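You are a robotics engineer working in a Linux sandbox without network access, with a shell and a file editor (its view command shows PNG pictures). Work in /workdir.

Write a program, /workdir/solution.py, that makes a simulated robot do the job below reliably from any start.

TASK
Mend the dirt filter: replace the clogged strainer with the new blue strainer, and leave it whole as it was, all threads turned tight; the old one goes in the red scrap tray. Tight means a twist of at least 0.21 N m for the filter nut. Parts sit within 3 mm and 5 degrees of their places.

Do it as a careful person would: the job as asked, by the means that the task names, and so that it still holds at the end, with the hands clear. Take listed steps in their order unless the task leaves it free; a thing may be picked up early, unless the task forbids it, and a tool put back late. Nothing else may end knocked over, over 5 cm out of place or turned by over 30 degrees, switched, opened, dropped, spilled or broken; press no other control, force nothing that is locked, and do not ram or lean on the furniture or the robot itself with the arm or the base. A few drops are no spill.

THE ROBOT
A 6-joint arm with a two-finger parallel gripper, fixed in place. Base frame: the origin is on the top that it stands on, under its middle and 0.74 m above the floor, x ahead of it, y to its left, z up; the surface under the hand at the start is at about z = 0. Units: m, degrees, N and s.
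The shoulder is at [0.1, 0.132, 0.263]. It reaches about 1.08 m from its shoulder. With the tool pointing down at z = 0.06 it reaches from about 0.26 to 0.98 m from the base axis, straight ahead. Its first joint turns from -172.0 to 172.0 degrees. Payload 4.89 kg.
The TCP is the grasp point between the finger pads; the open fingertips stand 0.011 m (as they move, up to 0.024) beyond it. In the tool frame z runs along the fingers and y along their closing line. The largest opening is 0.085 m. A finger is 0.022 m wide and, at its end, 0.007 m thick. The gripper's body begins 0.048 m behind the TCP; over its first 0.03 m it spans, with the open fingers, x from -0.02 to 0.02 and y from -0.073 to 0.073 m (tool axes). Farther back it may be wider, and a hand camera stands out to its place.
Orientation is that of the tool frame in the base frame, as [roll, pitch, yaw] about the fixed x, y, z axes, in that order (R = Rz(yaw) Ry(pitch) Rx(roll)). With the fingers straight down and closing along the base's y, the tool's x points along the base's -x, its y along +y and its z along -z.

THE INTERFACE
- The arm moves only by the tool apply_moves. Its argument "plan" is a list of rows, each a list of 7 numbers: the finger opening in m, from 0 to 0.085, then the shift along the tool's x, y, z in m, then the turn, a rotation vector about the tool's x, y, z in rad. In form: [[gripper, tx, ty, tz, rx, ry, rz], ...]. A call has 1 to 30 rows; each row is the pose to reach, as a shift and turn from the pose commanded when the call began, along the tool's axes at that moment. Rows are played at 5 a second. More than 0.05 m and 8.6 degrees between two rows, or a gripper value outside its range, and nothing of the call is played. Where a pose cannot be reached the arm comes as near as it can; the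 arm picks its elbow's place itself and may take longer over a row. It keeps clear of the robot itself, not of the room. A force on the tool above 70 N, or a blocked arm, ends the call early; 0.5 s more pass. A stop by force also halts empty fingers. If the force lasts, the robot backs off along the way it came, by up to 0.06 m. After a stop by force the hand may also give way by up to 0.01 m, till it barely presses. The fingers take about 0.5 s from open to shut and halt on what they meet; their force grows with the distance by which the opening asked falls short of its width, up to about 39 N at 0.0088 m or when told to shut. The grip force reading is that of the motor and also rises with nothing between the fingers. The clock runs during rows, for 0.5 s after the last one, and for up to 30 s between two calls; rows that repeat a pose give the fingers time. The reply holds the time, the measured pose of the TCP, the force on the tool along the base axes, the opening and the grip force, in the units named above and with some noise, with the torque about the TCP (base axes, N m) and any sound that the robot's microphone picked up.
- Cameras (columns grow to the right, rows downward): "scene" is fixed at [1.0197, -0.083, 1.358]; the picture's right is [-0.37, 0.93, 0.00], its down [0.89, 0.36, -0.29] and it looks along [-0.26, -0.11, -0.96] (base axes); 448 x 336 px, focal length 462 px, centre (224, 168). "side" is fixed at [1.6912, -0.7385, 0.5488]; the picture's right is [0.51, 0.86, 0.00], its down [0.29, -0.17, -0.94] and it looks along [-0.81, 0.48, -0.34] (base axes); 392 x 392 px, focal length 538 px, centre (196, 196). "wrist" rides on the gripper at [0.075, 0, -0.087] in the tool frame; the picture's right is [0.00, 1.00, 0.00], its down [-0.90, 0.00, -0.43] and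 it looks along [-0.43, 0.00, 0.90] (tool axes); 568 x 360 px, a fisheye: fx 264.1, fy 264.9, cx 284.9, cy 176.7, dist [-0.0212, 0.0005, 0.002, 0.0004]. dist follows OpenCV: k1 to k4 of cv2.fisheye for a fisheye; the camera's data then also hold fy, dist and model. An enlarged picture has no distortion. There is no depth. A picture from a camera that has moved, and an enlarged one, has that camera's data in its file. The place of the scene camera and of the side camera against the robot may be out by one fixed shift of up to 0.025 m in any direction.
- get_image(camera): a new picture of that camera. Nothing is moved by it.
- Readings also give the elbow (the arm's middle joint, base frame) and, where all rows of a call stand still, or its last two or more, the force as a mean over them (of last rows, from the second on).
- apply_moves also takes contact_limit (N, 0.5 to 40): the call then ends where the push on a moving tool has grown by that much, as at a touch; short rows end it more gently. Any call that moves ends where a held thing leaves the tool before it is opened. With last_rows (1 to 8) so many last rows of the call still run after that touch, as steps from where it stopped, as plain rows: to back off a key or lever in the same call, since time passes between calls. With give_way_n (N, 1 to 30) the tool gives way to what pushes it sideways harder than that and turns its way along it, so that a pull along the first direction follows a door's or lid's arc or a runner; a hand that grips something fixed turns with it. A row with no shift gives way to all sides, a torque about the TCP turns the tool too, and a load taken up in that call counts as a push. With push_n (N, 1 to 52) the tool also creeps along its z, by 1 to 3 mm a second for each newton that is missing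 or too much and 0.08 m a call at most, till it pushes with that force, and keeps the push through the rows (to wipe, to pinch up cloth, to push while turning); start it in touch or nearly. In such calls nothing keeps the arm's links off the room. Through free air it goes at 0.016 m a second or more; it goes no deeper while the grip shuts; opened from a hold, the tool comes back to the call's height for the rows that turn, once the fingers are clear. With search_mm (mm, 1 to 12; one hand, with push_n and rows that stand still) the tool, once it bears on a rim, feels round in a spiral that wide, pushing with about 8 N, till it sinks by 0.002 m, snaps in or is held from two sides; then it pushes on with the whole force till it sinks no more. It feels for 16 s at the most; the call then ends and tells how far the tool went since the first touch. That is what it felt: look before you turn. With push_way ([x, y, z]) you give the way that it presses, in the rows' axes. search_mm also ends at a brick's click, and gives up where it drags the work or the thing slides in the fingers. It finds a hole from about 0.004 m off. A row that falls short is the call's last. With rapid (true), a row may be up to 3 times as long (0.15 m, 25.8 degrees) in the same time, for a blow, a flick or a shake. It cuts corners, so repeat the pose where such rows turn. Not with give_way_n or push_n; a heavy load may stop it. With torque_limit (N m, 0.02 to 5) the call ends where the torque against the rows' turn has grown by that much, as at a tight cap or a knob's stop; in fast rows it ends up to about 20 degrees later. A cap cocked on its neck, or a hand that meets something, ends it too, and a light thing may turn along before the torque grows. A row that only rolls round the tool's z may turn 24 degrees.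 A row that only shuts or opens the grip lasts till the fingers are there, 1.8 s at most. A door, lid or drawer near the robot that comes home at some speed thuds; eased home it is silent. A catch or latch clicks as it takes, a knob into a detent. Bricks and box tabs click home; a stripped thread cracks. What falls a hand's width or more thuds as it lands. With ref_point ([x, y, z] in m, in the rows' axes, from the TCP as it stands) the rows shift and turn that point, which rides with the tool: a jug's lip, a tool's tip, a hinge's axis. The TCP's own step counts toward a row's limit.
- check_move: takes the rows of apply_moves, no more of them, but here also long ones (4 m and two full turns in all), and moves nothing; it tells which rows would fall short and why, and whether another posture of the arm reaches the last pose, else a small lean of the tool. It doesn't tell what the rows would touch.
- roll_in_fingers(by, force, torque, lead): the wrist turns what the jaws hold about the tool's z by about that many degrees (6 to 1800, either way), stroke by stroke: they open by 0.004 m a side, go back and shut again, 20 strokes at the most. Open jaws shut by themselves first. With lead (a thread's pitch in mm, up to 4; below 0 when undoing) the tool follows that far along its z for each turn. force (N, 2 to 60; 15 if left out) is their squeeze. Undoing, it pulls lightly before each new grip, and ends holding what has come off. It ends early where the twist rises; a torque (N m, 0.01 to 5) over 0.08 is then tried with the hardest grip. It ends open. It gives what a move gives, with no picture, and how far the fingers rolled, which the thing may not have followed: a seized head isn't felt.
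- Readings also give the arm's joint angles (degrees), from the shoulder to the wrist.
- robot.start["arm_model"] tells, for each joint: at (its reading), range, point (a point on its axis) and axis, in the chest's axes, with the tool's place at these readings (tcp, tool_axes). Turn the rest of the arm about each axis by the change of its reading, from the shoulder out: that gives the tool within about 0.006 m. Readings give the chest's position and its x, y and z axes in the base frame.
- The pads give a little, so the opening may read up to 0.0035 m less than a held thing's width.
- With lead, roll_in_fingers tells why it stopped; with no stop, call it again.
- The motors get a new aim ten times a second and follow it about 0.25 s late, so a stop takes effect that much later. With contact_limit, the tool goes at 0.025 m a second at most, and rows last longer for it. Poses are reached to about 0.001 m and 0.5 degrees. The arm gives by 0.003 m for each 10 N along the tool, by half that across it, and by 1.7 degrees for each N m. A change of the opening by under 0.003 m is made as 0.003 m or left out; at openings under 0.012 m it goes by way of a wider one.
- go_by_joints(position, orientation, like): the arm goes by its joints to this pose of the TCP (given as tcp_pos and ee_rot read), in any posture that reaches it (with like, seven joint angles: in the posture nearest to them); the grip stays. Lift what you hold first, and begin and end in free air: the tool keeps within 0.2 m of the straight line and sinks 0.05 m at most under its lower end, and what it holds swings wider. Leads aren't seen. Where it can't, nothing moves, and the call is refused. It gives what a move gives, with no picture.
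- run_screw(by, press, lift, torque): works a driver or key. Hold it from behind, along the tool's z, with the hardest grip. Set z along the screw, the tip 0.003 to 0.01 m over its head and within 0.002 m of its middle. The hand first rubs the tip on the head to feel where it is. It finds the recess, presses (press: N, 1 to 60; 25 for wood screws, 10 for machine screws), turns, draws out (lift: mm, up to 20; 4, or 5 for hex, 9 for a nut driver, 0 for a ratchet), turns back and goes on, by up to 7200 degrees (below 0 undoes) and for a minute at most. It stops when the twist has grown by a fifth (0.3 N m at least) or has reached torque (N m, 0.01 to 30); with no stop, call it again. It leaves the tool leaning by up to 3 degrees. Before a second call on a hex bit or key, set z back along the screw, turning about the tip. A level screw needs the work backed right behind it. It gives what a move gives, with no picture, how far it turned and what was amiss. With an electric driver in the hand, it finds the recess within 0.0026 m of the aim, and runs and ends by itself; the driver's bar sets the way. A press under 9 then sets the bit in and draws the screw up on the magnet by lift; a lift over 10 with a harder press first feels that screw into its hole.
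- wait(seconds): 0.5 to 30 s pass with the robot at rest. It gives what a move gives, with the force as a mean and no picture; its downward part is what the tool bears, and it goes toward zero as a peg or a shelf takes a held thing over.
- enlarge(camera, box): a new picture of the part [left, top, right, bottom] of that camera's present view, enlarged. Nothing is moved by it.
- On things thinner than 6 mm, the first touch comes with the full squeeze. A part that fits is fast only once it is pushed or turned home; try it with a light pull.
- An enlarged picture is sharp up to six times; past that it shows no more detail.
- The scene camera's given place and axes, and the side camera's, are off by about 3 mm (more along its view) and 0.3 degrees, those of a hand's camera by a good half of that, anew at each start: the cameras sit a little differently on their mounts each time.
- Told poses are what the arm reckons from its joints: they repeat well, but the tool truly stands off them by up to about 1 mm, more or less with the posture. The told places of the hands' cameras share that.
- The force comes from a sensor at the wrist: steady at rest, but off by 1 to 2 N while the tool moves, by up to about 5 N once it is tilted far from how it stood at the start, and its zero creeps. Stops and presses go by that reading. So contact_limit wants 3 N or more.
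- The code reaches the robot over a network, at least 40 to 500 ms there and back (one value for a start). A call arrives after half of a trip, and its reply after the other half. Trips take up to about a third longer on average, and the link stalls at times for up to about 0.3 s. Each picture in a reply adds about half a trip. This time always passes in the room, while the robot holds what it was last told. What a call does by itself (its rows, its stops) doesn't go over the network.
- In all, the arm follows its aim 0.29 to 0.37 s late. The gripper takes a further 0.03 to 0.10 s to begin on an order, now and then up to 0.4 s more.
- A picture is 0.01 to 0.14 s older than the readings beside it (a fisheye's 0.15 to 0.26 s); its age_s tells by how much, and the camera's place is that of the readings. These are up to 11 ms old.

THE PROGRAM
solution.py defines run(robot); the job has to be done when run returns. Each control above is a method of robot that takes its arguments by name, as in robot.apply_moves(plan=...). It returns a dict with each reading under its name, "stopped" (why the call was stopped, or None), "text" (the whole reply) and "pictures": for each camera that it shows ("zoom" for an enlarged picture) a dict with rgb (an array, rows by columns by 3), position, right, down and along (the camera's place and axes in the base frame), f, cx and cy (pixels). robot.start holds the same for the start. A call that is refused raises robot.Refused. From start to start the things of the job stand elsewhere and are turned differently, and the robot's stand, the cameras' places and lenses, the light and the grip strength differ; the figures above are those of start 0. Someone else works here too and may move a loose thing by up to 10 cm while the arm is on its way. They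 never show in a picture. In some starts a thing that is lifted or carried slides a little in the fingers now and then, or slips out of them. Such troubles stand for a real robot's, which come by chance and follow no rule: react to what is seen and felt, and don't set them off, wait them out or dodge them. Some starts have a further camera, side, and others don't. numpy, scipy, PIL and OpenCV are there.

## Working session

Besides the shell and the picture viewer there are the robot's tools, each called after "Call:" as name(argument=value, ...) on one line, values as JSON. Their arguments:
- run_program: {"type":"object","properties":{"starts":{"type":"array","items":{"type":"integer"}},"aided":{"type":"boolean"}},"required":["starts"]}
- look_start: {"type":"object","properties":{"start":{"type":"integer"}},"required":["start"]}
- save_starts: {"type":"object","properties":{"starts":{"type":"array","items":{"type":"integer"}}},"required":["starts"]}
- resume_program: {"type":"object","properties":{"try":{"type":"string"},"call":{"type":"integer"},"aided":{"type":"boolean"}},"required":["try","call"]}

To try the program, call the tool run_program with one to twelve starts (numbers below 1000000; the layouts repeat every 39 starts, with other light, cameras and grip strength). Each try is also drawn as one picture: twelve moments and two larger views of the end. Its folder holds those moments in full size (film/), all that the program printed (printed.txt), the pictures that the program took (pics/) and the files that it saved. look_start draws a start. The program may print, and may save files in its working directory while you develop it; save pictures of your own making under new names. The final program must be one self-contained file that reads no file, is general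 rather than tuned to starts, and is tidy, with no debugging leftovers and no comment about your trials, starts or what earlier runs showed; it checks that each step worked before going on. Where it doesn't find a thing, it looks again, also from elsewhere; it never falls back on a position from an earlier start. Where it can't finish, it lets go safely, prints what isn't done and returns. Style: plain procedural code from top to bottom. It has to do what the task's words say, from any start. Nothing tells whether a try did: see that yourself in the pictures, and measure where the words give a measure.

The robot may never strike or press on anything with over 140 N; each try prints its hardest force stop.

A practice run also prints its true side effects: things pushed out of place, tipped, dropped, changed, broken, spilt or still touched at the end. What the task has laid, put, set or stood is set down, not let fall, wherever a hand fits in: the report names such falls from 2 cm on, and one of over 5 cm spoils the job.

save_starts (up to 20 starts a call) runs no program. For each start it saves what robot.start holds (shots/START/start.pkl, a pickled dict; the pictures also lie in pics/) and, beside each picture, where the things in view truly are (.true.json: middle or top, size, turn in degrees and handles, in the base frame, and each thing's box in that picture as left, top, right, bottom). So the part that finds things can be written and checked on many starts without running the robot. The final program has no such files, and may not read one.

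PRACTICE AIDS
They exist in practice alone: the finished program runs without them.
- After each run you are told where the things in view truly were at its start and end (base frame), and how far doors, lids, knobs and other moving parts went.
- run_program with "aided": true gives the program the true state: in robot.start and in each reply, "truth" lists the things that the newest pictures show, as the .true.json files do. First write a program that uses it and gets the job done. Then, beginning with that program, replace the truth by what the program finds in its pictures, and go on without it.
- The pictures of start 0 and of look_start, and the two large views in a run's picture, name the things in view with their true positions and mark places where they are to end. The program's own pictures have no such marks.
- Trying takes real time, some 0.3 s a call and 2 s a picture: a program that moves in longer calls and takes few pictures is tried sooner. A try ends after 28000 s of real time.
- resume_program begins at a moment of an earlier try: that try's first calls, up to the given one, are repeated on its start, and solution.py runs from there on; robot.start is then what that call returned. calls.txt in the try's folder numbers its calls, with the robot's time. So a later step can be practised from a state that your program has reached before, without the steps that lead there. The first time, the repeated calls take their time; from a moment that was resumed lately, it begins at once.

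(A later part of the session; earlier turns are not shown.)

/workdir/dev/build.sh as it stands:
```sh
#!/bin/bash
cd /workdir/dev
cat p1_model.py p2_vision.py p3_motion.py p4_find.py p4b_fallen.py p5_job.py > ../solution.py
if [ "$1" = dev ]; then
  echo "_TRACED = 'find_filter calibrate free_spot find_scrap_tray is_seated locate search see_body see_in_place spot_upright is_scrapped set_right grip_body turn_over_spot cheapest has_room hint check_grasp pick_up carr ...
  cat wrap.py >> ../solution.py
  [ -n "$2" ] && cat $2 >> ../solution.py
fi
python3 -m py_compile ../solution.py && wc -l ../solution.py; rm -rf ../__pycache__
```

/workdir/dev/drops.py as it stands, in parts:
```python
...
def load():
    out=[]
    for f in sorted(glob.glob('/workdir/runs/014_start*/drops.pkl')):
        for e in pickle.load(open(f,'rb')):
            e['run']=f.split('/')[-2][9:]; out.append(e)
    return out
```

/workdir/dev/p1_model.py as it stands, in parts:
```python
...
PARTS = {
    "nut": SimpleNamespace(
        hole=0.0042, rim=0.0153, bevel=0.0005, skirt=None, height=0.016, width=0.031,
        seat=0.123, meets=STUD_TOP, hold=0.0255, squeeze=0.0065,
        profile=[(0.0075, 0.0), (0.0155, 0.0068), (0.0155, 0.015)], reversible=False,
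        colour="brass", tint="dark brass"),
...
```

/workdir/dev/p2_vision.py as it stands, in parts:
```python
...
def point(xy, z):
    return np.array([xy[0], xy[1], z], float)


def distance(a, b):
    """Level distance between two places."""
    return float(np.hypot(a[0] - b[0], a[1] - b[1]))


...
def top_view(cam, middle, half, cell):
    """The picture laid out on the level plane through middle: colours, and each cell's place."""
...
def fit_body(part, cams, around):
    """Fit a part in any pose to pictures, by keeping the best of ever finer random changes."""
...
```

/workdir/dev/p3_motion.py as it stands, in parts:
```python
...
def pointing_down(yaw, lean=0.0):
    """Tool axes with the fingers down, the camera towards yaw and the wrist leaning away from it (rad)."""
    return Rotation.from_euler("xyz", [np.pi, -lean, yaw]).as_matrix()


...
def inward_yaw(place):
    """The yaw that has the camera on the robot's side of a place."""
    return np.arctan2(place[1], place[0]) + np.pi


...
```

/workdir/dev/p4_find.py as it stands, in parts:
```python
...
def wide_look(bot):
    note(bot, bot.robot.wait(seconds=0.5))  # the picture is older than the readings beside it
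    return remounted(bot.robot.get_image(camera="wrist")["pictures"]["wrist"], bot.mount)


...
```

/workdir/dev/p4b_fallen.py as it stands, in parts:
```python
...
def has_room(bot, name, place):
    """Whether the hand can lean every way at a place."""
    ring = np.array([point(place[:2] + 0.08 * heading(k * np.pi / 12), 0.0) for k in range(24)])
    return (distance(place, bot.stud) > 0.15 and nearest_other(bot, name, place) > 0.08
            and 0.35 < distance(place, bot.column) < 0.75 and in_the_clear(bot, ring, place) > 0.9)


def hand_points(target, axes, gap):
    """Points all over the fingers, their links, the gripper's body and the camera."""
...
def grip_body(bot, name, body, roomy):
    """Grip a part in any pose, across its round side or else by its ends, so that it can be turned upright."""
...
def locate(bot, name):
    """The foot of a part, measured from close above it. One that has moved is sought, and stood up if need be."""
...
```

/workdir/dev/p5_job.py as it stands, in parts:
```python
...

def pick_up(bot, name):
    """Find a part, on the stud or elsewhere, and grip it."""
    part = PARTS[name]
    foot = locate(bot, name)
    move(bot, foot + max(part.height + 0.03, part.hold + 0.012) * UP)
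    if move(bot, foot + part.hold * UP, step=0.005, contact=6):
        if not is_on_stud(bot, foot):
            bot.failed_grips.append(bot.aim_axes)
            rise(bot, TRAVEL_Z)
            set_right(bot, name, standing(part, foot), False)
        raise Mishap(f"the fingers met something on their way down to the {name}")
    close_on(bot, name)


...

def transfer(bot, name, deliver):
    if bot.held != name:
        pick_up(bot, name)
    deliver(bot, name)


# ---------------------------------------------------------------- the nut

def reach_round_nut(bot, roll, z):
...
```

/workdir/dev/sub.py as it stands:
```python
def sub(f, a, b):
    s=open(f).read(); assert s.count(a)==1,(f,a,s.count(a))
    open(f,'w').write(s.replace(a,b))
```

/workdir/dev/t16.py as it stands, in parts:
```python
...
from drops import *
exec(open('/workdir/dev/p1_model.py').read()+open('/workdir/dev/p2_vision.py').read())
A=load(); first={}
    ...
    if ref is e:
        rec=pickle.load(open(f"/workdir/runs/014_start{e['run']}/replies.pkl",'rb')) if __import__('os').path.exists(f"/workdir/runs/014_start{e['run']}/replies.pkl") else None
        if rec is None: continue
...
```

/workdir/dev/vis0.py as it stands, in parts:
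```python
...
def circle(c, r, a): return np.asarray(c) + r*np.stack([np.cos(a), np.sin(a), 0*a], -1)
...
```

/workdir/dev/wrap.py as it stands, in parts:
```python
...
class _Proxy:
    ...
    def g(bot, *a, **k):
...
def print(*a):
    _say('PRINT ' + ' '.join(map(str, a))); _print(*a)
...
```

```bash
cd /workdir/dev && python3 - <<'E'
from sub import sub
sub('p5_job.py','''def pick_up(bot, name):
    """Find a part, on the stud or elsewhere, and grip it."""
    part = PARTS[name]
    foot = locate(bot, name)
''','''def pick_up(bot, name, foot):
    """Come down on a part that stands under the hand, on the stud or elsewhere, and grip it."""
    part = PARTS[name]
''')
sub('p5_job.py','''def transfer(bot, name, deliver):
    if bot.held != name:
        pick_up(bot, name)
''','''def transfer(bot, name, deliver):
    """Find a part and pick it up, unless the hand has it already, and deliver it."""
    if bot.held != name:
        foot = locate(bot, name)
        if deliver is put_aside and has_room(bot, name, foot):
            return  # it has slipped, and can wait where it stands
        pick_up(bot, name, foot)
''')
E
./build.sh
cat > t19.py <<'E'
import sys,time; sys.path.insert(0,'/workdir/dev')
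from drops import *
exec(''.join(open('/workdir/dev/'+f).read() for f in 'p1_model.py p2_vision.py p3_motion.py p4_find.py p4b_fallen.py p5_job.py'.split()))
class Got(Exception): pass
def fly(bot,p): bot.aim_axes=pointing_down(inward_yaw(p))
def cheapest(bot,options): raise Got(sorted(options,key=lambda o:o.cost))
tiles=[]
for e in [e for e in load() if e['truth'] and e['truth']['centre'][2]>-0.01]:
    rec=pickle.load(open(f"/workdir/runs/014_start{e['run']}/replies.pkl",'rb'))
    w=[r['pictures']['wrist'] for k,r in rec if k=='get_image' and 'wrist' in r['pictures']]
    sv=[(None,dict(c,rgb=cv2.imdecode(c['rgb'],1))) for c in w[:2]]
    name=e['name']; part=PARTS[name]; z=[c for k,c in e['views'] if k=='zoom']; c=np.array(e['truth']['centre'])
    body=fit_body(part,z,c)
    bot=SimpleNamespace(survey=sv,stud=np.array(e['stud'][:2]),places={name:c,'x':None},failed_grips=[],column=np.array([0.06,0]))
    bot.places={name:c,('nut' if name!='nut' else 'bowl'):np.array([5,5,0.])}
    roomy=has_room(bot,name,body.middle)
    try: grip_body(bot,name,body,roomy)
    except Got as g: o=g.args[0][0]
    lean=np.degrees(np.arcsin(o.axes[2,0]))
    print(f"{name:17s}{e['run']} tilt {e['truth']['tilt']:4d} d {distance(c,bot.stud):.2f} r {distance(c,bot.column):.2f} roomy {roomy!s:5} cost {o.cost:.2f} lean {lean:.0f} width {o.width}")
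    if not roomy:
        cam=[c for k,c in e['views'] if k=='wide'][-1]
        rgb,pl=top_view(cam,point(c,0.0),0.16,0.001); rgb=np.ascontiguousarray(rgb[...,::-1])
        for p in hand_points(o.target,o.axes,o.gap):
            cv2.circle(rgb,tuple(np.int32((p[:2]-c[:2])*1000+160).tolist()),0,(0,0,255) if p[2]<o.target[2]+0.01 else (0,255,255))
        cv2.putText(rgb,f"{name[:6]} {e['run']} {o.cost:.1f}",(4,14),0,0.5,(255,0,255),1)
        tiles.append(rgb)
while len(tiles)%6: tiles.append(tiles[0]*0)
cv2.imwrite('/tmp/t19.png',np.vstack([np.hstack(tiles[i:i+6]) for i in range(0,len(tiles),6)]))
E
time python3 t19.py
```

```text
1293 ../solution.py
nut              40 tilt  180 d 0.21 r 0.40 roomy False cost 8.69 lean -30 width 0.031
seal collar      40 tilt  180 d 0.10 r 0.64 roomy False cost 0.10 lean 15 width 0.025
bowl             40 tilt  180 d 0.23 r 0.72 roomy False cost 0.37 lean -30 width 0.0545Traceback (most recent call last):
  File "/workdir/dev/t19.py", line 9, in <module>
    rec=pickle.load(open(f"/workdir/runs/014_start{e['run']}/replies.pkl",'rb'))
                    ~~~~^^^^^^^^^^^^^^^^^^^^^^^^^^^^^^^^^^^^^^^^^^^^^^^^^^^^^^^
FileNotFoundError: [Errno 2] No such file or directory: '/workdir/runs/014_start42/replies.pkl'

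real	0m6.209s
user	0m5.993s
sys	0m0.704s
```

View /tmp/t19.png

```text
The path /tmp/t19.png does not exist. Please provide a valid path.
```

```bash
cd /workdir/dev && python3 - <<'E'
from sub import sub
sub('t19.py','''    rec=pickle.load''','''    if not __import__('os').path.exists(f"/workdir/runs/014_start{e['run']}/replies.pkl"): continue
    rec=pickle.load''')
E
time python3 t19.py
```

```text
nut              40 tilt  180 d 0.21 r 0.40 roomy False cost 8.69 lean -30 width 0.031
seal collar      40 tilt  180 d 0.10 r 0.64 roomy False cost 0.10 lean 15 width 0.025
bowl             40 tilt  180 d 0.23 r 0.72 roomy False cost 0.37 lean -30 width 0.0545
nut              43 tilt  157 d 0.06 r 0.53 roomy False cost 1.49 lean -30 width 0.031
bowl             43 tilt   90 d 0.18 r 0.74 roomy True  cost 0.17 lean -30 width 0.0545
ring magnet      43 tilt  180 d 0.27 r 0.34 roomy False cost 0.61 lean 55 width 0.035
clogged strainer 43 tilt  180 d 0.16 r 0.41 roomy False cost 0.08 lean 30 width 0.035
blue strainer    43 tilt   90 d 0.11 r 0.46 roomy False cost 0.91 lean -30 width 0.035
nut              49 tilt   90 d 0.32 r 0.68 roomy False cost 1.98 lean -30 width 0.016
nut              51 tilt    0 d 0.09 r 0.48 roomy False cost 0.18 lean 30 width 0.031
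seal collar      51 tilt  180 d 0.28 r 0.75 roomy False cost 0.44 lean -15 width 0.025
bowl             51 tilt   90 d 0.31 r 0.61 roomy False cost 2.60 lean -30 width 0.0545
ring magnet      51 tilt    0 d 0.18 r 0.59 roomy True  cost 0.05 lean 0 width 0.035
clogged strainer 51 tilt   94 d 0.08 r 0.47 roomy False cost 1.68 lean 45 width 0.046
nut              54 tilt   90 d 0.18 r 0.61 roomy True  cost 0.23 lean 55 width 0.031
seal collar      54 tilt   90 d 0.20 r 0.53 roomy True  cost 0.15 lean 55 width 0.025
bowl             54 tilt   12 d 0.08 r 0.51 roomy False cost 0.14 lean -0 width 0.0545
ring magnet      54 tilt  180 d 0.07 r 0.50 roomy False cost 0.32 lean 0 width 0.035
clogged strainer 54 tilt   90 d 0.44 r 0.11 roomy False cost 12.14 lean -30 width 0.035
blue strainer    54 tilt   90 d 0.21 r 0.53 roomy False cost 2.16 lean -30 width 0.035
nut              55 tilt   90 d 0.34 r 0.49 roomy True  cost 0.17 lean 55 width 0.031
bowl             55 tilt   88 d 0.40 r 0.61 roomy False cost 10.00 lean -15 width 0.0545
ring magnet      55 tilt    0 d 0.24 r 0.45 roomy False cost 0.73 lean 55 width 0.035
blue strainer    55 tilt   90 d 0.20 r 0.47 roomy False cost 6.51 lean -30 width 0.046
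nut              56 tilt    0 d 0.22 r 0.35 roomy False cost 9.46 lean 30 width 0.031
seal collar      56 tilt    0 d 0.08 r 0.56 roomy False cost 0.17 lean 30 width 0.025
clogged strainer 56 tilt    0 d 0.01 r 0.52 roomy False cost 4.88 lean -15 width 0.035
blue strainer    56 tilt   90 d 0.15 r 0.39 roomy False cost 0.32 lean 55 width 0.035
nut              57 tilt    0 d 0.09 r 0.44 roomy False cost 0.08 lean 30 width 0.031
seal collar      57 tilt    0 d 0.12 r 0.47 roomy False cost 0.03 lean 0 width 0.025
bowl             57 tilt   90 d 0.21 r 0.46 roomy False cost 2.95 lean -30 width 0.068
ring magnet      57 tilt  180 d 0.10 r 0.48 roomy False cost 0.13 lean 30 width 0.035
clogged strainer 57 tilt    0 d 0.13 r 0.40 roomy False cost 0.02 lean 0 width 0.035
blue strainer    57 tilt    0 d 0.12 r 0.33 roomy False cost 1.00 lean 15 width 0.035
real	1m8.187s
user	1m2.952s
sys	0m9.287s
```

View /tmp/t19.png

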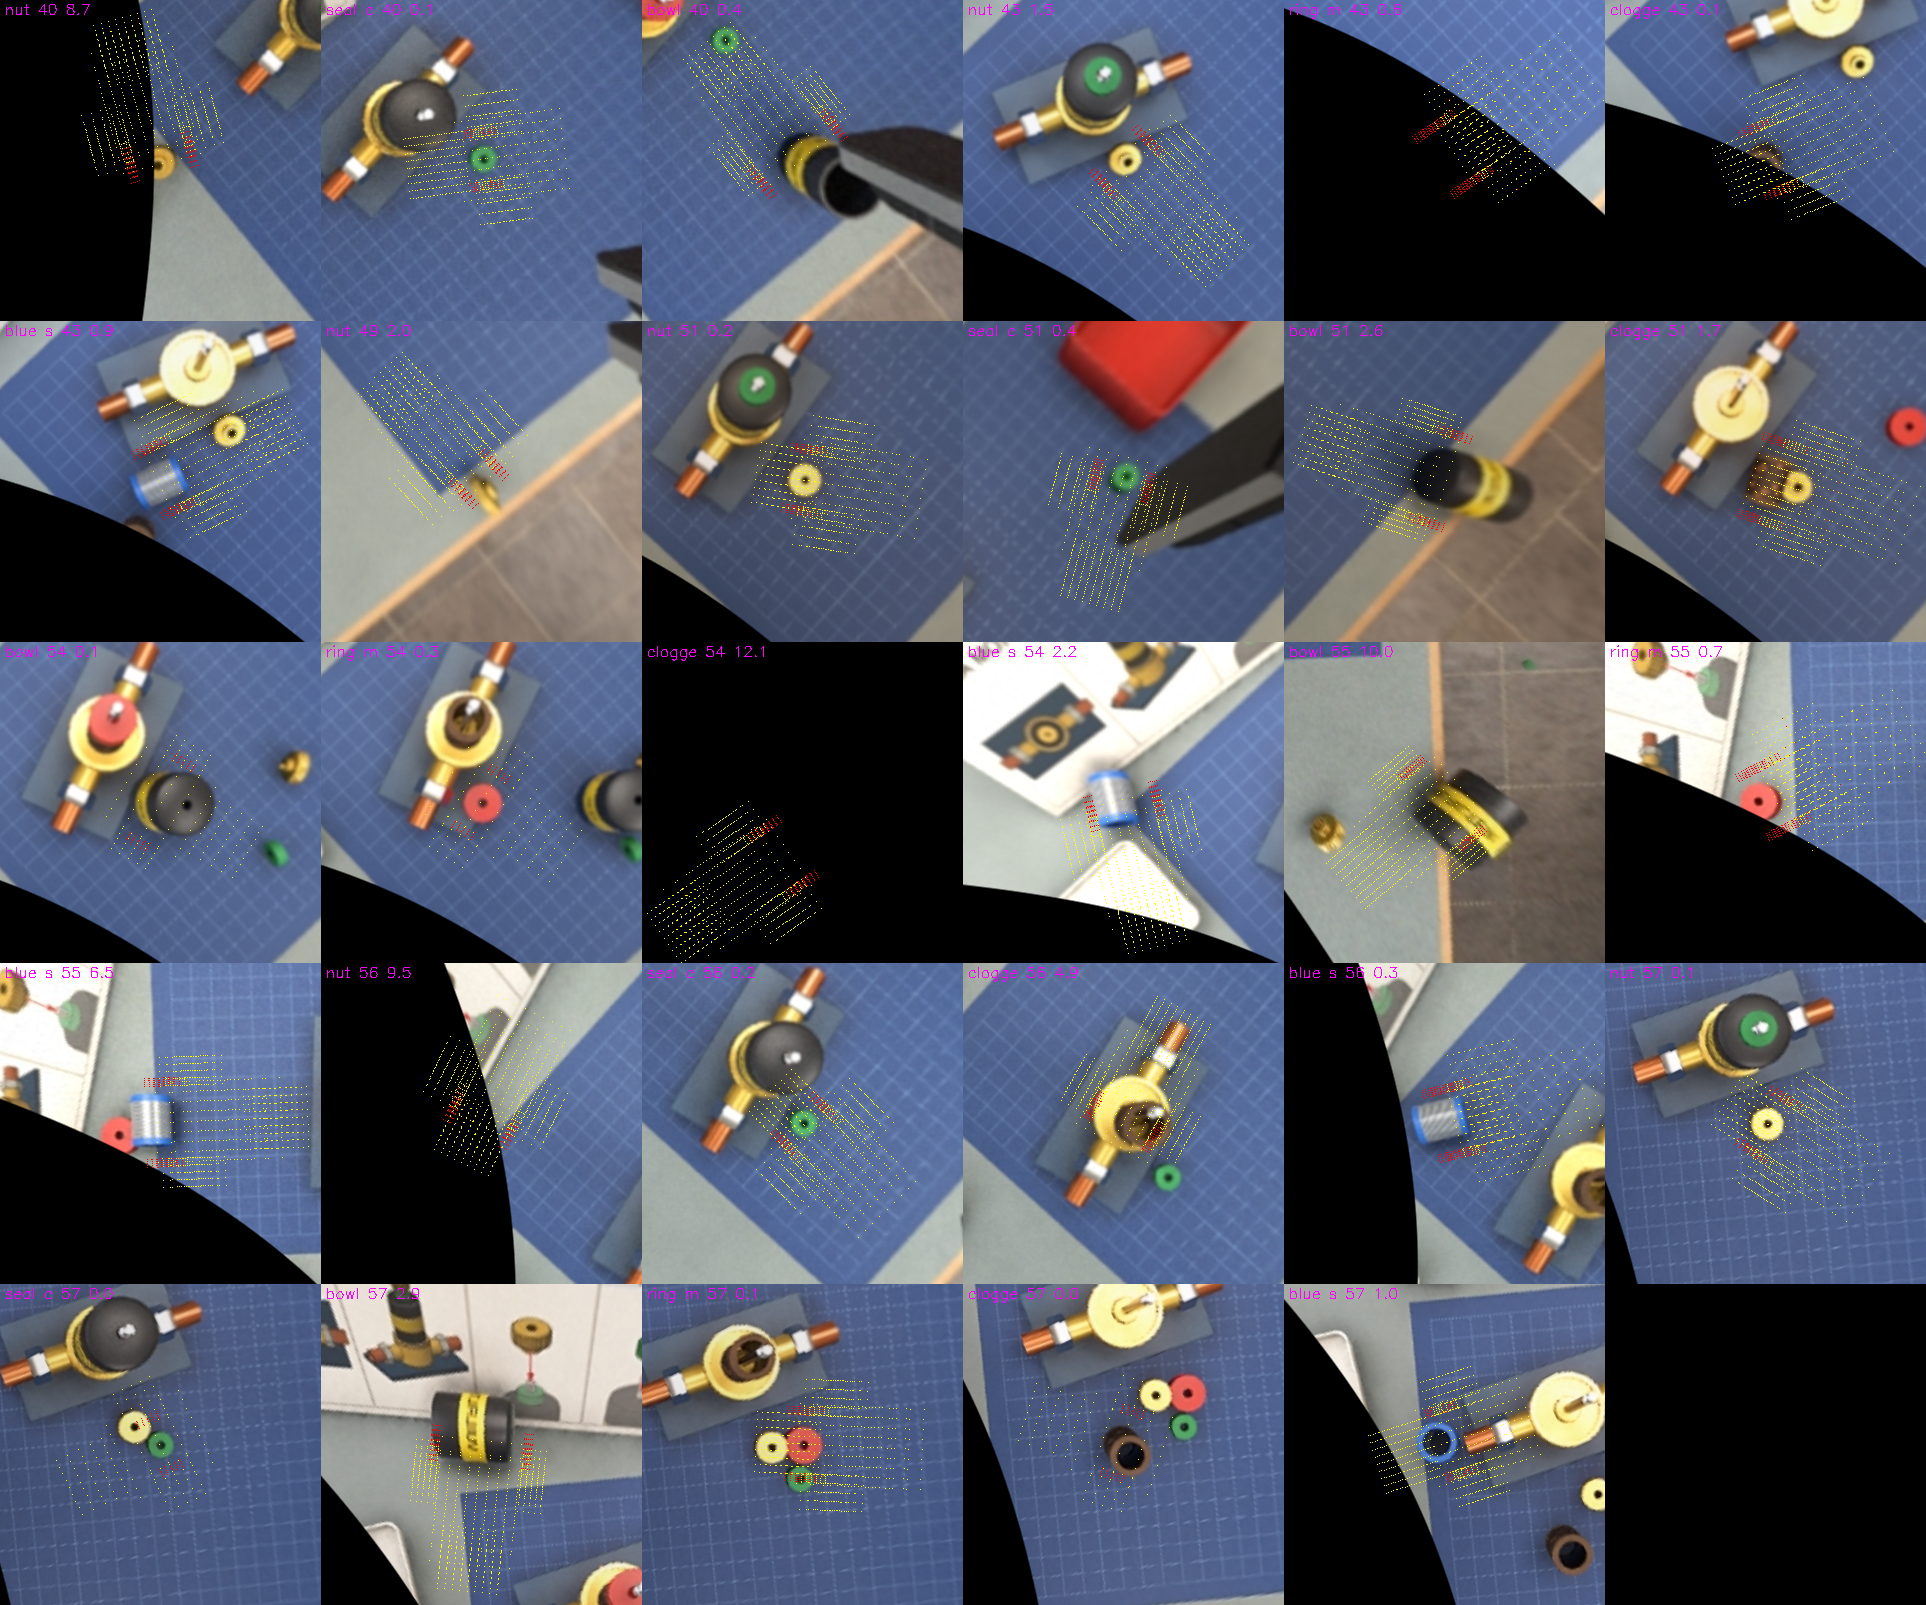

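```bash
cd /workdir && dev/build.sh dev
```

```text
1370 ../solution.py
```

Call:
run_program(starts=[41,45,47,48,7,10,51,4,14,15,16,17], aided=true)

```text
start 41: the program ran to its end; ended at 563 s after 383 calls; force stops 0; side effects: none; picture: runs/016_start41/film.png
truly, at the start (base frame, m): filter head middle [0.571, -0.015, 0.066], turned 111.0 degrees; blue strainer middle [0.35, 0.082, 0.027], turned 126.0 degrees; filter bowl middle [0.571, -0.015, 0.08], turned 111.0 degrees; seal collar middle [0.571, -0.015, 0.118], turned 111.0 degrees; filter nut middle [0.571, -0.015, 0.131], turned 111.0 degrees; scrap top [0.815, -0.318, 0.004], turned 134.0 degrees; spares tray middle [0.35, 0.082, 0.007], turned 126.0 degrees
truly, at the end (base frame, m): filter head middle [0.571, -0.015, 0.066], turned 111.0 degrees; blue strainer middle [0.572, -0.015, 0.069], turned 118.0 degrees; filter bowl middle [0.572, -0.015, 0.08], turned 111.0 degrees; seal collar middle [0.571, -0.015, 0.118], turned 118.0 degrees; filter nut middle [0.571, -0.015, 0.131], turned 154.0 degrees; clogged strainer middle [0.814, -0.317, 0.027], turned 110.0 degrees; scrap top [0.815, -0.318, 0.004], turned 134.0 degrees; dirt filter leaflet middle [0.356, -0.233, 0.133], turned 142.0 degrees; spares tray middle [0.352, 0.081, 0.007], turned 126.0 degrees
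the fingers did not close on the blue strainer; trying again
the ring magnet slipped out of the fingers; trying again
the seal collar slipped out of the fingers; trying again
Done: the blue strainer is in, the nut is tight and the clogged strainer is in the scrap tray.

start 45: the program ran to its end; ended at 547 s after 344 calls; force stops 0; side effects: none; picture: runs/016_start45/film.png
truly, at the start (base frame, m): filter head middle [0.606, 0.001, 0.066], turned 138.0 degrees; blue strainer middle [0.377, 0.043, 0.027], turned 134.0 degrees; filter bowl middle [0.606, 0.001, 0.08], turned 138.0 degrees; seal collar middle [0.606, 0.001, 0.118], turned 138.0 degrees; filter nut middle [0.606, 0.001, 0.131], turned 138.0 degrees; scrap top [0.884, -0.307, 0.004], turned 139.0 degrees; dirt filter leaflet middle [0.343, -0.24, 0.133], turned 145.0 degrees
truly, at the end (base frame, m): filter head middle [0.606, 0.001, 0.066], turned 138.0 degrees; blue strainer middle [0.607, 0.001, 0.069], turned 134.0 degrees; filter bowl middle [0.606, 0.001, 0.08], turned 136.0 degrees; seal collar middle [0.605, 0.001, 0.119], turned 138.0 degrees; filter nut middle [0.852, -0.033, 0.008], turned 18.0 degrees; clogged strainer middle [0.882, -0.307, 0.027], turned 137.0 degrees; scrap top [0.884, -0.307, 0.004], turned 139.0 degrees; red scrap tray middle [0.884, -0.307, 0.015], turned 139.0 degrees
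the nut slipped out of the fingers; trying again
the fingers did not close on the nut; trying again
the fingers did not close on the nut; trying again
the fingers did not close on the nut; trying again
the fingers did not close on the nut; trying again
the fingers did not close on the nut; trying again
the fingers did not close on the nut; trying again
the fingers did not close on the nut; trying again
Not done: putting on the nut, and all that comes after it (a step kept failing).

start 47: the program ran to its end; ended at 485 s after 347 calls; force stops 0; side effects: none; picture: runs/016_start47/film.png
truly, at the start (base frame, m): filter head middle [0.573, -0.022, 0.066], turned 152.0 degrees; blue strainer middle [0.37, 0.05, 0.027], turned 117.0 degrees; filter bowl middle [0.573, -0.022, 0.08], turned 152.0 degrees; seal collar middle [0.573, -0.022, 0.118], turned 152.0 degrees; filter nut middle [0.573, -0.022, 0.131], turned 152.0 degrees; scrap top [0.869, -0.301, 0.004], turned 140.0 degrees; spares tray middle [0.37, 0.05, 0.007], turned 117.0 degrees
truly, at the end (base frame, m): filter head middle [0.573, -0.022, 0.066], turned 153.0 degrees; blue strainer middle [0.572, -0.023, 0.069], turned 117.0 degrees; filter bowl middle [0.573, -0.022, 0.08], turned 154.0 degrees; seal collar middle [0.572, -0.022, 0.118], turned 156.0 degrees; filter nut middle [0.573, -0.022, 0.131], turned -160.0 degrees; clogged strainer middle [0.868, -0.3, 0.027], turned 159.0 degrees; scrap top [0.869, -0.301, 0.004], turned 140.0 degrees; spares tray middle [0.37, 0.05, 0.007], turned 117.0 degrees; dirt filter leaflet middle [0.373, -0.293, 0.133], turned 140.0 degrees
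the seal collar slipped out of the fingers; trying again
Done: the blue strainer is in, the nut is tight and the clogged strainer is in the scrap tray.

start 48: the program ran to its end; ended at 516 s after 334 calls; force stops 0; side effects: none; picture: runs/016_start48/film.png
truly, at the start (base frame, m): filter head middle [0.494, -0.087, 0.066], turned 170.0 degrees; blue strainer middle [0.278, 0.095, 0.027], turned 164.0 degrees; filter bowl middle [0.494, -0.087, 0.08], turned 170.0 degrees; seal collar middle [0.494, -0.087, 0.118], turned 170.0 degrees; filter nut middle [0.494, -0.087, 0.131], turned 170.0 degrees; scrap top [0.754, -0.307, 0.004], turned 136.0 degrees; dirt filter leaflet middle [0.298, -0.303, 0.133], turned 137.0 degrees
truly, at the end (base frame, m): filter head middle [0.493, -0.087, 0.066], turned 170.0 degrees; blue strainer middle [0.493, -0.087, 0.069], turned 164.0 degrees; filter bowl middle [0.493, -0.087, 0.08], turned 173.0 degrees; seal collar middle [0.493, -0.087, 0.118], turned 170.0 degrees; filter nut middle [0.493, -0.087, 0.131], turned -125.0 degrees; clogged strainer middle [0.753, -0.306, 0.027], turned -179.0 degrees; scrap top [0.754, -0.307, 0.004], turned 136.0 degrees; dirt filter leaflet middle [0.298, -0.303, 0.133], turned 137.0 degrees
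the ring magnet slipped out of the fingers; trying again
Done: the blue strainer is in, the nut is tight and the clogged strainer is in the scrap tray.

start 7: the program ran to its end; ended at 605 s after 412 calls; force stops 0; side effects: none; picture: runs/016_start7/film.png
truly, at the start (base frame, m): filter head middle [0.002, 0.544, 0.066], turned -116.0 degrees; blue strainer middle [-0.064, 0.334, 0.027], turned -115.0 degrees; filter bowl middle [0.002, 0.544, 0.08], turned -116.0 degrees; seal collar middle [0.002, 0.544, 0.118], turned -116.0 degrees; filter nut middle [0.002, 0.544, 0.131], turned -116.0 degrees; scrap top [0.275, 0.864, 0.004], turned -128.0 degrees; dirt filter leaflet middle [0.226, 0.379, 0.133], turned -128.0 degrees
truly, at the end (base frame, m): filter head middle [0.002, 0.544, 0.066], turned -116.0 degrees; blue strainer middle [0.001, 0.545, 0.069], turned -120.0 degrees; filter bowl middle [0.002, 0.544, 0.08], turned -116.0 degrees; seal collar middle [0.002, 0.544, 0.118], turned -113.0 degrees; filter nut middle [0.002, 0.544, 0.131], turned -76.0 degrees; clogged strainer middle [0.275, 0.861, 0.027], turned -107.0 degrees; scrap top [0.275, 0.864, 0.004], turned -128.0 degrees; dirt filter leaflet middle [0.226, 0.379, 0.133], turned -128.0 degrees; spares tray middle [-0.064, 0.334, 0.007], turned -115.0 degrees
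the ring magnet slipped out of the fingers; trying again
the nut slipped out of the fingers; trying again
Done: the blue strainer is in, the nut is tight and the clogged strainer is in the scrap tray.

start 10: the program ran to its end; ended at 467 s after 318 calls; force stops 0; side effects: none; picture: runs/016_start10/film.png
truly, at the start (base frame, m): filter head middle [0.617, -0.056, 0.066], turned 159.0 degrees; blue strainer middle [0.394, 0.077, 0.027], turned 134.0 degrees; filter bowl middle [0.617, -0.056, 0.08], turned 159.0 degrees; seal collar middle [0.617, -0.056, 0.118], turned 159.0 degrees; filter nut middle [0.617, -0.056, 0.131], turned 159.0 degrees; scrap top [0.897, -0.268, 0.004], turned 141.0 degrees; dirt filter leaflet middle [0.327, -0.205, 0.133], turned 132.0 degrees; spares tray middle [0.394, 0.077, 0.007], turned 134.0 degrees
truly, at the end (base frame, m): filter head middle [0.617, -0.056, 0.066], turned 159.0 degrees; blue strainer middle [0.617, -0.056, 0.069], turned 133.0 degrees; filter bowl middle [0.617, -0.056, 0.08], turned 159.0 degrees; seal collar middle [0.617, -0.056, 0.118], turned 149.0 degrees; filter nut middle [0.617, -0.056, 0.131], turned -162.0 degrees; clogged strainer middle [0.895, -0.267, 0.027], turned 159.0 degrees; scrap top [0.897, -0.268, 0.004], turned 141.0 degrees; dirt filter leaflet middle [0.327, -0.205, 0.133], turned 132.0 degrees; spares tray middle [0.394, 0.076, 0.007], turned 134.0 degrees
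the seal collar slipped out of the fingers; trying again
Done: the blue strainer is in, the nut is tight and the clogged strainer is in the scrap tray.

start 51: the program ran to its end; ended at 572 s after 411 calls; force stops 0; side effects: none; picture: runs/016_start51/film.png
truly, at the start (base frame, m): filter head middle [0.267, -0.464, 0.066], turned 127.0 degrees; blue strainer middle [0.067, -0.327, 0.027], turned 123.0 degrees; filter bowl middle [0.267, -0.464, 0.08], turned 127.0 degrees; seal collar middle [0.267, -0.464, 0.118], turned 127.0 degrees; filter nut middle [0.267, -0.464, 0.131], turned 127.0 degrees; scrap top [0.525, -0.74, 0.004], turned 132.0 degrees; dirt filter leaflet middle [-0.028, -0.543, 0.133], turned 143.0 degrees; spares tray middle [0.067, -0.327, 0.007], turned 123.0 degrees
truly, at the end (base frame, m): filter head middle [0.267, -0.464, 0.066], turned 127.0 degrees; blue strainer middle [0.067, -0.327, 0.027], turned 123.0 degrees; ring magnet middle [0.41, -0.576, 0.006], turned 132.0 degrees; filter bowl middle [0.427, -0.467, 0.034], turned 127.0 degrees; seal collar middle [0.404, -0.383, 0.005], turned 127.0 degrees; filter nut middle [0.473, -0.27, 0.008], turned 170.0 degrees; clogged strainer middle [0.525, -0.743, 0.027], turned 5.0 degrees; scrap top [0.526, -0.741, 0.004], turned 132.0 degrees; red scrap tray middle [0.526, -0.741, 0.015], turned 132.0 degrees
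the nut slipped out of the fingers; trying again
the nut slipped out of the fingers; trying again
the nut slipped out of the fingers; trying again
the clogged strainer slipped out of the fingers; trying again
Not done: putting on the blue strainer, and all that comes after it (the blue strainer was not found).

start 4: the program ran to its end; ended at 461 s after 327 calls; force stops 0; side effects: none; picture: runs/016_start4/film.png
truly, at the start (base frame, m): filter head middle [0.253, -0.534, 0.066], turned 157.0 degrees; blue strainer middle [0.01, -0.355, 0.027], turned 124.0 degrees; filter bowl middle [0.253, -0.534, 0.08], turned 157.0 degrees; seal collar middle [0.253, -0.534, 0.118], turned 157.0 degrees; filter nut middle [0.253, -0.534, 0.131], turned 157.0 degrees; scrap top [0.522, -0.755, 0.004], turned 137.0 degrees; dirt filter leaflet middle [0.092, -0.764, 0.133], turned 130.0 degrees
truly, at the end (base frame, m): filter head middle [0.253, -0.534, 0.066], turned 157.0 degrees; blue strainer middle [0.253, -0.535, 0.069], turned 124.0 degrees; filter bowl middle [0.253, -0.534, 0.08], turned 159.0 degrees; seal collar middle [0.253, -0.534, 0.118], turned 157.0 degrees; filter nut middle [0.253, -0.534, 0.131], turned -135.0 degrees; clogged strainer middle [0.521, -0.756, 0.027], turned 159.0 degrees; scrap top [0.522, -0.755, 0.004], turned 137.0 degrees; dirt filter leaflet middle [0.092, -0.764, 0.133], turned 130.0 degrees
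Done: the blue strainer is in, the nut is tight and the clogged strainer is in the scrap tray.

start 14: the program ran to its end; ended at 535 s after 310 calls; force stops 0; side effects: none; picture: runs/016_start14/film.png
truly, at the start (base frame, m): filter head middle [0.581, -0.053, 0.066], turned 113.0 degrees; blue strainer middle [0.359, 0.039, 0.027], turned 154.0 degrees; filter bowl middle [0.581, -0.053, 0.08], turned 113.0 degrees; seal collar middle [0.581, -0.053, 0.118], turned 113.0 degrees; filter nut middle [0.581, -0.053, 0.131], turned 113.0 degrees; scrap top [0.847, -0.372, 0.004], turned 135.0 degrees; spares tray middle [0.359, 0.039, 0.007], turned 154.0 degrees; dirt filter leaflet middle [0.377, -0.316, 0.133], turned 124.0 degrees
truly, at the end (base frame, m): filter head middle [0.581, -0.053, 0.066], turned 113.0 degrees; blue strainer middle [0.581, -0.053, 0.069], turned 154.0 degrees; filter bowl middle [0.581, -0.053, 0.08], turned 113.0 degrees; seal collar middle [0.581, -0.053, 0.118], turned 108.0 degrees; filter nut middle [0.581, -0.053, 0.131], turned 151.0 degrees; clogged strainer middle [0.846, -0.372, 0.027], turned 113.0 degrees; scrap top [0.847, -0.372, 0.004], turned 135.0 degrees; dirt filter leaflet middle [0.377, -0.316, 0.133], turned 124.0 degrees; spares tray middle [0.359, 0.039, 0.007], turned 154.0 degrees
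Done: the blue strainer is in, the nut is tight and the clogged strainer is in the scrap tray.

start 15: the program ran to its end; ended at 148 s after 145 calls; force stops 0; side effects: none; picture: runs/016_start15/film.png
truly, at the start (base frame, m): filter head middle [0.23, -0.523, 0.066], turned 116.0 degrees; blue strainer middle [0.019, -0.411, 0.027], turned 137.0 degrees; filter bowl middle [0.23, -0.523, 0.08], turned 116.0 degrees; seal collar middle [0.23, -0.523, 0.118], turned 116.0 degrees; filter nut middle [0.23, -0.523, 0.131], turned 116.0 degrees; scrap top [0.505, -0.769, 0.004], turned 137.0 degrees
truly, at the end (base frame, m): filter head middle [0.23, -0.523, 0.066], turned 116.0 degrees; blue strainer middle [0.019, -0.411, 0.027], turned 137.0 degrees; filter bowl middle [0.23, -0.523, 0.08], turned 116.0 degrees; seal collar middle [0.23, -0.523, 0.118], turned 116.0 degrees; filter nut middle [0.23, -0.523, 0.131], turned 116.0 degrees; scrap top [0.505, -0.769, 0.004], turned 137.0 degrees; dirt filter leaflet middle [0.062, -0.715, 0.133], turned 143.0 degrees; spares tray middle [0.019, -0.411, 0.007], turned 137.0 degrees; red scrap tray middle [0.505, -0.769, 0.015], turned 137.0 degrees; long felt board middle [0.305, -0.8, -0.176], turned 137.0 degrees
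the nut was not seen well enough; trying again
the nut was not seen well enough; trying again
the nut was not seen well enough; trying again
the nut was not seen well enough; trying again
the nut was not seen well enough; trying again
the nut was not seen well enough; trying again
the nut was not seen well enough; trying again
the nut was not seen well enough; trying again
Not done: finding the filter, and all that comes after it (a step kept failing).

start 16: the program ran to its end; ended at 533 s after 318 calls; force stops 0; side effects: none; picture: runs/016_start16/film.png
truly, at the start (base frame, m): filter head middle [0.363, -0.474, 0.066], turned 91.0 degrees; blue strainer middle [0.259, -0.233, 0.027], turned 80.0 degrees; filter bowl middle [0.363, -0.474, 0.08], turned 91.0 degrees; seal collar middle [0.363, -0.474, 0.118], turned 91.0 degrees; filter nut middle [0.363, -0.474, 0.131], turned 91.0 degrees; scrap top [0.293, -0.853, 0.004], turned 88.0 degrees; dirt filter leaflet middle [0.001, -0.516, 0.133], turned 100.0 degrees; spares tray middle [0.259, -0.233, 0.007], turned 80.0 degrees
truly, at the end (base frame, m): filter head middle [0.363, -0.474, 0.066], turned 91.0 degrees; blue strainer middle [0.363, -0.475, 0.069], turned 82.0 degrees; filter bowl middle [0.363, -0.474, 0.08], turned 91.0 degrees; seal collar middle [0.363, -0.474, 0.118], turned 93.0 degrees; filter nut middle [0.363, -0.474, 0.131], turned 146.0 degrees; clogged strainer middle [0.293, -0.851, 0.027], turned 88.0 degrees; scrap top [0.293, -0.854, 0.004], turned 88.0 degrees; spares tray middle [0.259, -0.233, 0.007], turned 80.0 degrees
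Done: the blue strainer is in, the nut is tight and the clogged strainer is in the scrap tray.

start 17: the program ran to its end; ended at 531 s after 324 calls; force stops 0; side effects: none; picture: runs/016_start17/film.png
truly, at the start (base frame, m): filter head middle [0.572, -0.052, 0.066], turned 122.0 degrees; blue strainer middle [0.339, 0.057, 0.027], turned 127.0 degrees; filter bowl middle [0.572, -0.052, 0.08], turned 122.0 degrees; seal collar middle [0.572, -0.052, 0.118], turned 122.0 degrees; filter nut middle [0.572, -0.052, 0.131], turned 122.0 degrees; scrap top [0.818, -0.379, 0.004], turned 132.0 degrees; dirt filter leaflet middle [0.29, -0.215, 0.133], turned 120.0 degrees; spares tray middle [0.339, 0.057, 0.007], turned 127.0 degrees
truly, at the end (base frame, m): filter head middle [0.572, -0.052, 0.066], turned 122.0 degrees; blue strainer middle [0.573, -0.052, 0.069], turned 128.0 degrees; filter bowl middle [0.572, -0.052, 0.08], turned 122.0 degrees; seal collar middle [0.572, -0.052, 0.118], turned 121.0 degrees; filter nut middle [0.572, -0.052, 0.131], turned 153.0 degrees; clogged strainer middle [0.817, -0.377, 0.027], turned 122.0 degrees; scrap top [0.818, -0.379, 0.004], turned 132.0 degrees; dirt filter leaflet middle [0.29, -0.215, 0.133], turned 120.0 degrees; spares tray middle [0.339, 0.057, 0.007], turned 127.0 degrees
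Done: the blue strainer is in, the nut is tight and the clogged strainer is in the scrap tray.
```

```bash
cd /workdir && cp solution.py dev/sol_016.py && cut -c1-260 runs/016_start15/log.txt | head -60
```

```text
> find_filter []
  #1 t=2.5 n=8 p=[0.2459, -0.5183, 0.3601] r=[180.0, 0.0, 115.4] j7=-19.8 F=[1.0, 0.7, -0.1] Tz=-0.01 g=0.0853 ff=0.1 
  #3 get_image {'camera': 'wrist'} [('filter head', [0.23, -0.523, 0.066], 0), ('blue strainer', [0.019, -0.411, 0.027], 0), ('filter bowl', [0.23, -0.523, 0.08], 0), ('seal collar', [0.23, -0.523, 0.118], 0), ('filter nut', [0.23, -0.523, 0.131], 0), ('scrap'
> spot_upright ['nut', array([ 0.2465, -0.5181,  0.123 ])]
  #5 enlarge {'camera': 'wrist', 'box': [124, 99, 184, 159]} 
    ring None
  #7 enlarge {'camera': 'wrist', 'box': [95, 48, 155, 108]} 
    ring None
  #9 enlarge {'camera': 'wrist', 'box': [150, 152, 210, 212]} 
    ring (array([ 0.1568, -0.6493,  0.1415]), array([0., 0.]), 0.66)
< spot_upright [ 0.1568 -0.6493  0.1255] 
> calibrate []
  #10 t=9.2 n=4 p=[0.1569, -0.6495, 0.3599] r=[179.7, 0.1, 103.7] j7=-17.1 F=[1.3, 0.7, 0.1] Tz=0.01 g=0.0705 ff=0.1 
  #11 t=10.6 n=3 p=[0.1569, -0.6495, 0.2698] r=[179.8, 0.2, 103.7] j7=-17.1 F=[0.7, 0.5, 0.5] Tz=0.01 g=0.0705 ff=0.0 
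  #13 enlarge {'camera': 'wrist', 'box': [250, 110, 316, 176]} 
    ring None
  #14 t=13.1 n=3 p=[0.1565, -0.6494, 0.1751] r=[-179.7, 0.0, 103.7] j7=-16.9 F=[0.4, 0.0, 0.3] Tz=0.02 g=0.0705 ff=0.1 
  #16 enlarge {'camera': 'wrist', 'box': [231, 144, 337, 250]} [('red scrap tray', [0.505, -0.769, 0.015], 0), ('long felt board', [0.305, -0.8, -0.176], 0)]
    ring None
  #17 t=15.9 n=4 p=[0.1566, -0.6493, 0.1747] r=[179.9, -0.3, -163.3] j7=-109.9 F=[0.7, 0.9, 1.3] Tz=0.02 g=0.0705 ff=0.0 
  #19 enlarge {'camera': 'wrist', 'box': [230, 146, 334, 250]} 
    ring None
  #20 t=19.5 n=8 p=[0.1567, -0.6492, 0.1752] r=[-179.8, 0.0, 17.0] j7=69.7 F=[1.0, 0.2, 0.9] Tz=0.02 g=0.0705 ff=0.1 
  #22 enlarge {'camera': 'wrist', 'box': [231, 145, 335, 249]} 
    ring None
  #23 t=22.3 n=4 p=[0.1566, -0.6492, 0.1751] r=[179.9, 0.3, -73.4] j7=160.1 F=[1.0, 0.2, 0.3] Tz=0.02 g=0.0705 ff=0.1 
  #25 enlarge {'camera': 'wrist', 'box': [230, 145, 334, 249]} 
    ring None
! calibrate: Mishap the nut was not seen well enough
PRINT the nut was not seen well enough; trying again
> back_off []
  #26 t=24.7 n=2 p=[0.1568, -0.6496, 0.2099] r=[179.9, 0.2, -73.6] j7=160.4 F=[0.3, -0.3, -0.6] Tz=-0.01 g=0.0705 ff=0.0 
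> calibrate []
  #27 t=27.1 n=8 p=[0.1568, -0.6496, 0.2103] r=[-179.8, 0.0, 103.7] j7=-17.0 F=[0.6, 0.5, 1.0] Tz=0.02 g=0.0705 ff=0.1 
  #28 t=28.2 n=2 p=[0.1567, -0.6486, 0.2701] r=[-179.8, -0.1, 103.7] j7=-16.9 F=[1.0, 0.0, -0.2] Tz=0.01 g=0.0705 ff=0.1 
  #30 enlarge {'camera': 'wrist', 'box': [251, 111, 317, 177]} 
    ring None
  #31 t=30.8 n=3 p=[0.1568, -0.6491, 0.1749] r=[-179.9, 0.0, 103.7] j7=-16.9 F=[0.4, 0.2, 0.4] Tz=0.02 g=0.0705 ff=0.0 
  #33 enlarge {'camera': 'wrist', 'box': [230, 145, 335, 250]} 
    ring None
  #34 t=33.5 n=4 p=[0.1568, -0.649, 0.1751] r=[-179.9, 0.1, -163.1] j7=-110.3 F=[1.3, -0.3, 0.4] Tz=0.0 g=0.0705 ff=0.0 
  #36 enlarge {'camera': 'wrist', 'box': [230, 145, 334, 249]} 
    ring None
  #37 t=37.1 n=8 p=[0.1569, -0.6489, 0.1747] r=[-180.0, 0.0, 16.2] j7=70.5 F=[0.8, 0.5, 1.1] Tz=0.01 g=0.0705 ff=0.0 
  #39 enlarge {'camera': 'wrist', 'box': [231, 145, 336, 250]} 
    ring None
  #40 t=39.9 n=4 p=[0.1569, -0.6489, 0.1746] r=[180.0, 0.0, -73.3] j7=160.0 F=[0.5, 0.6, 0.4] Tz=0.01 g=0.0705 ff=0.0 
  #42 enlarge {'camera': 'wrist', 'box': [230, 145, 335, 250]} 
    ring None
! calibrate: Mishap the nut was not seen well enough
PRINT the nut was not seen well enough; trying again
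> back_off []
  #43 t=42.2 n=2 p=[0.1564, -0.6495, 0.2109] r=[-180.0, 0.0, -73.1] j7=159.8 F=[1.1, 0.4, -0.3] Tz=0.01 g=0.0705 ff=0.0 
> calibrate []
  #44 t=44.6 n=8 p=[0.1565, -0.6494, 0.2107] r=[179.8, 0.1, 103.6] j7=-16.9 F=[0.4, 0.6, 0.2] Tz=0.01 g=0.0705 ff=0.1 
  #45 t=45.8 n=2 p=[0.1568, -0.6493, 0.27] r=[179.9, 0.1, 103.4] j7=-16.7 F=[1.1, 0.0, -0.4] Tz=0.0 g=0.0705 ff=0.0 
  #47 enlarge {'camera': 'wrist', 'box': [251, 111, 317, 177]} 
    ring None
  #48 t=48.4 n=3 p=[0.157, -0.6497, 0.1747] r=[179.8, 0.0, 103.4] j7=-16.7 F=[1.1, 0.3, 0.3] Tz=0.01 g=0.0705 ff=0.0 
  #50 enlarge {'camera': 'wrist', 'box': [229, 143, 335, 249]} 
```

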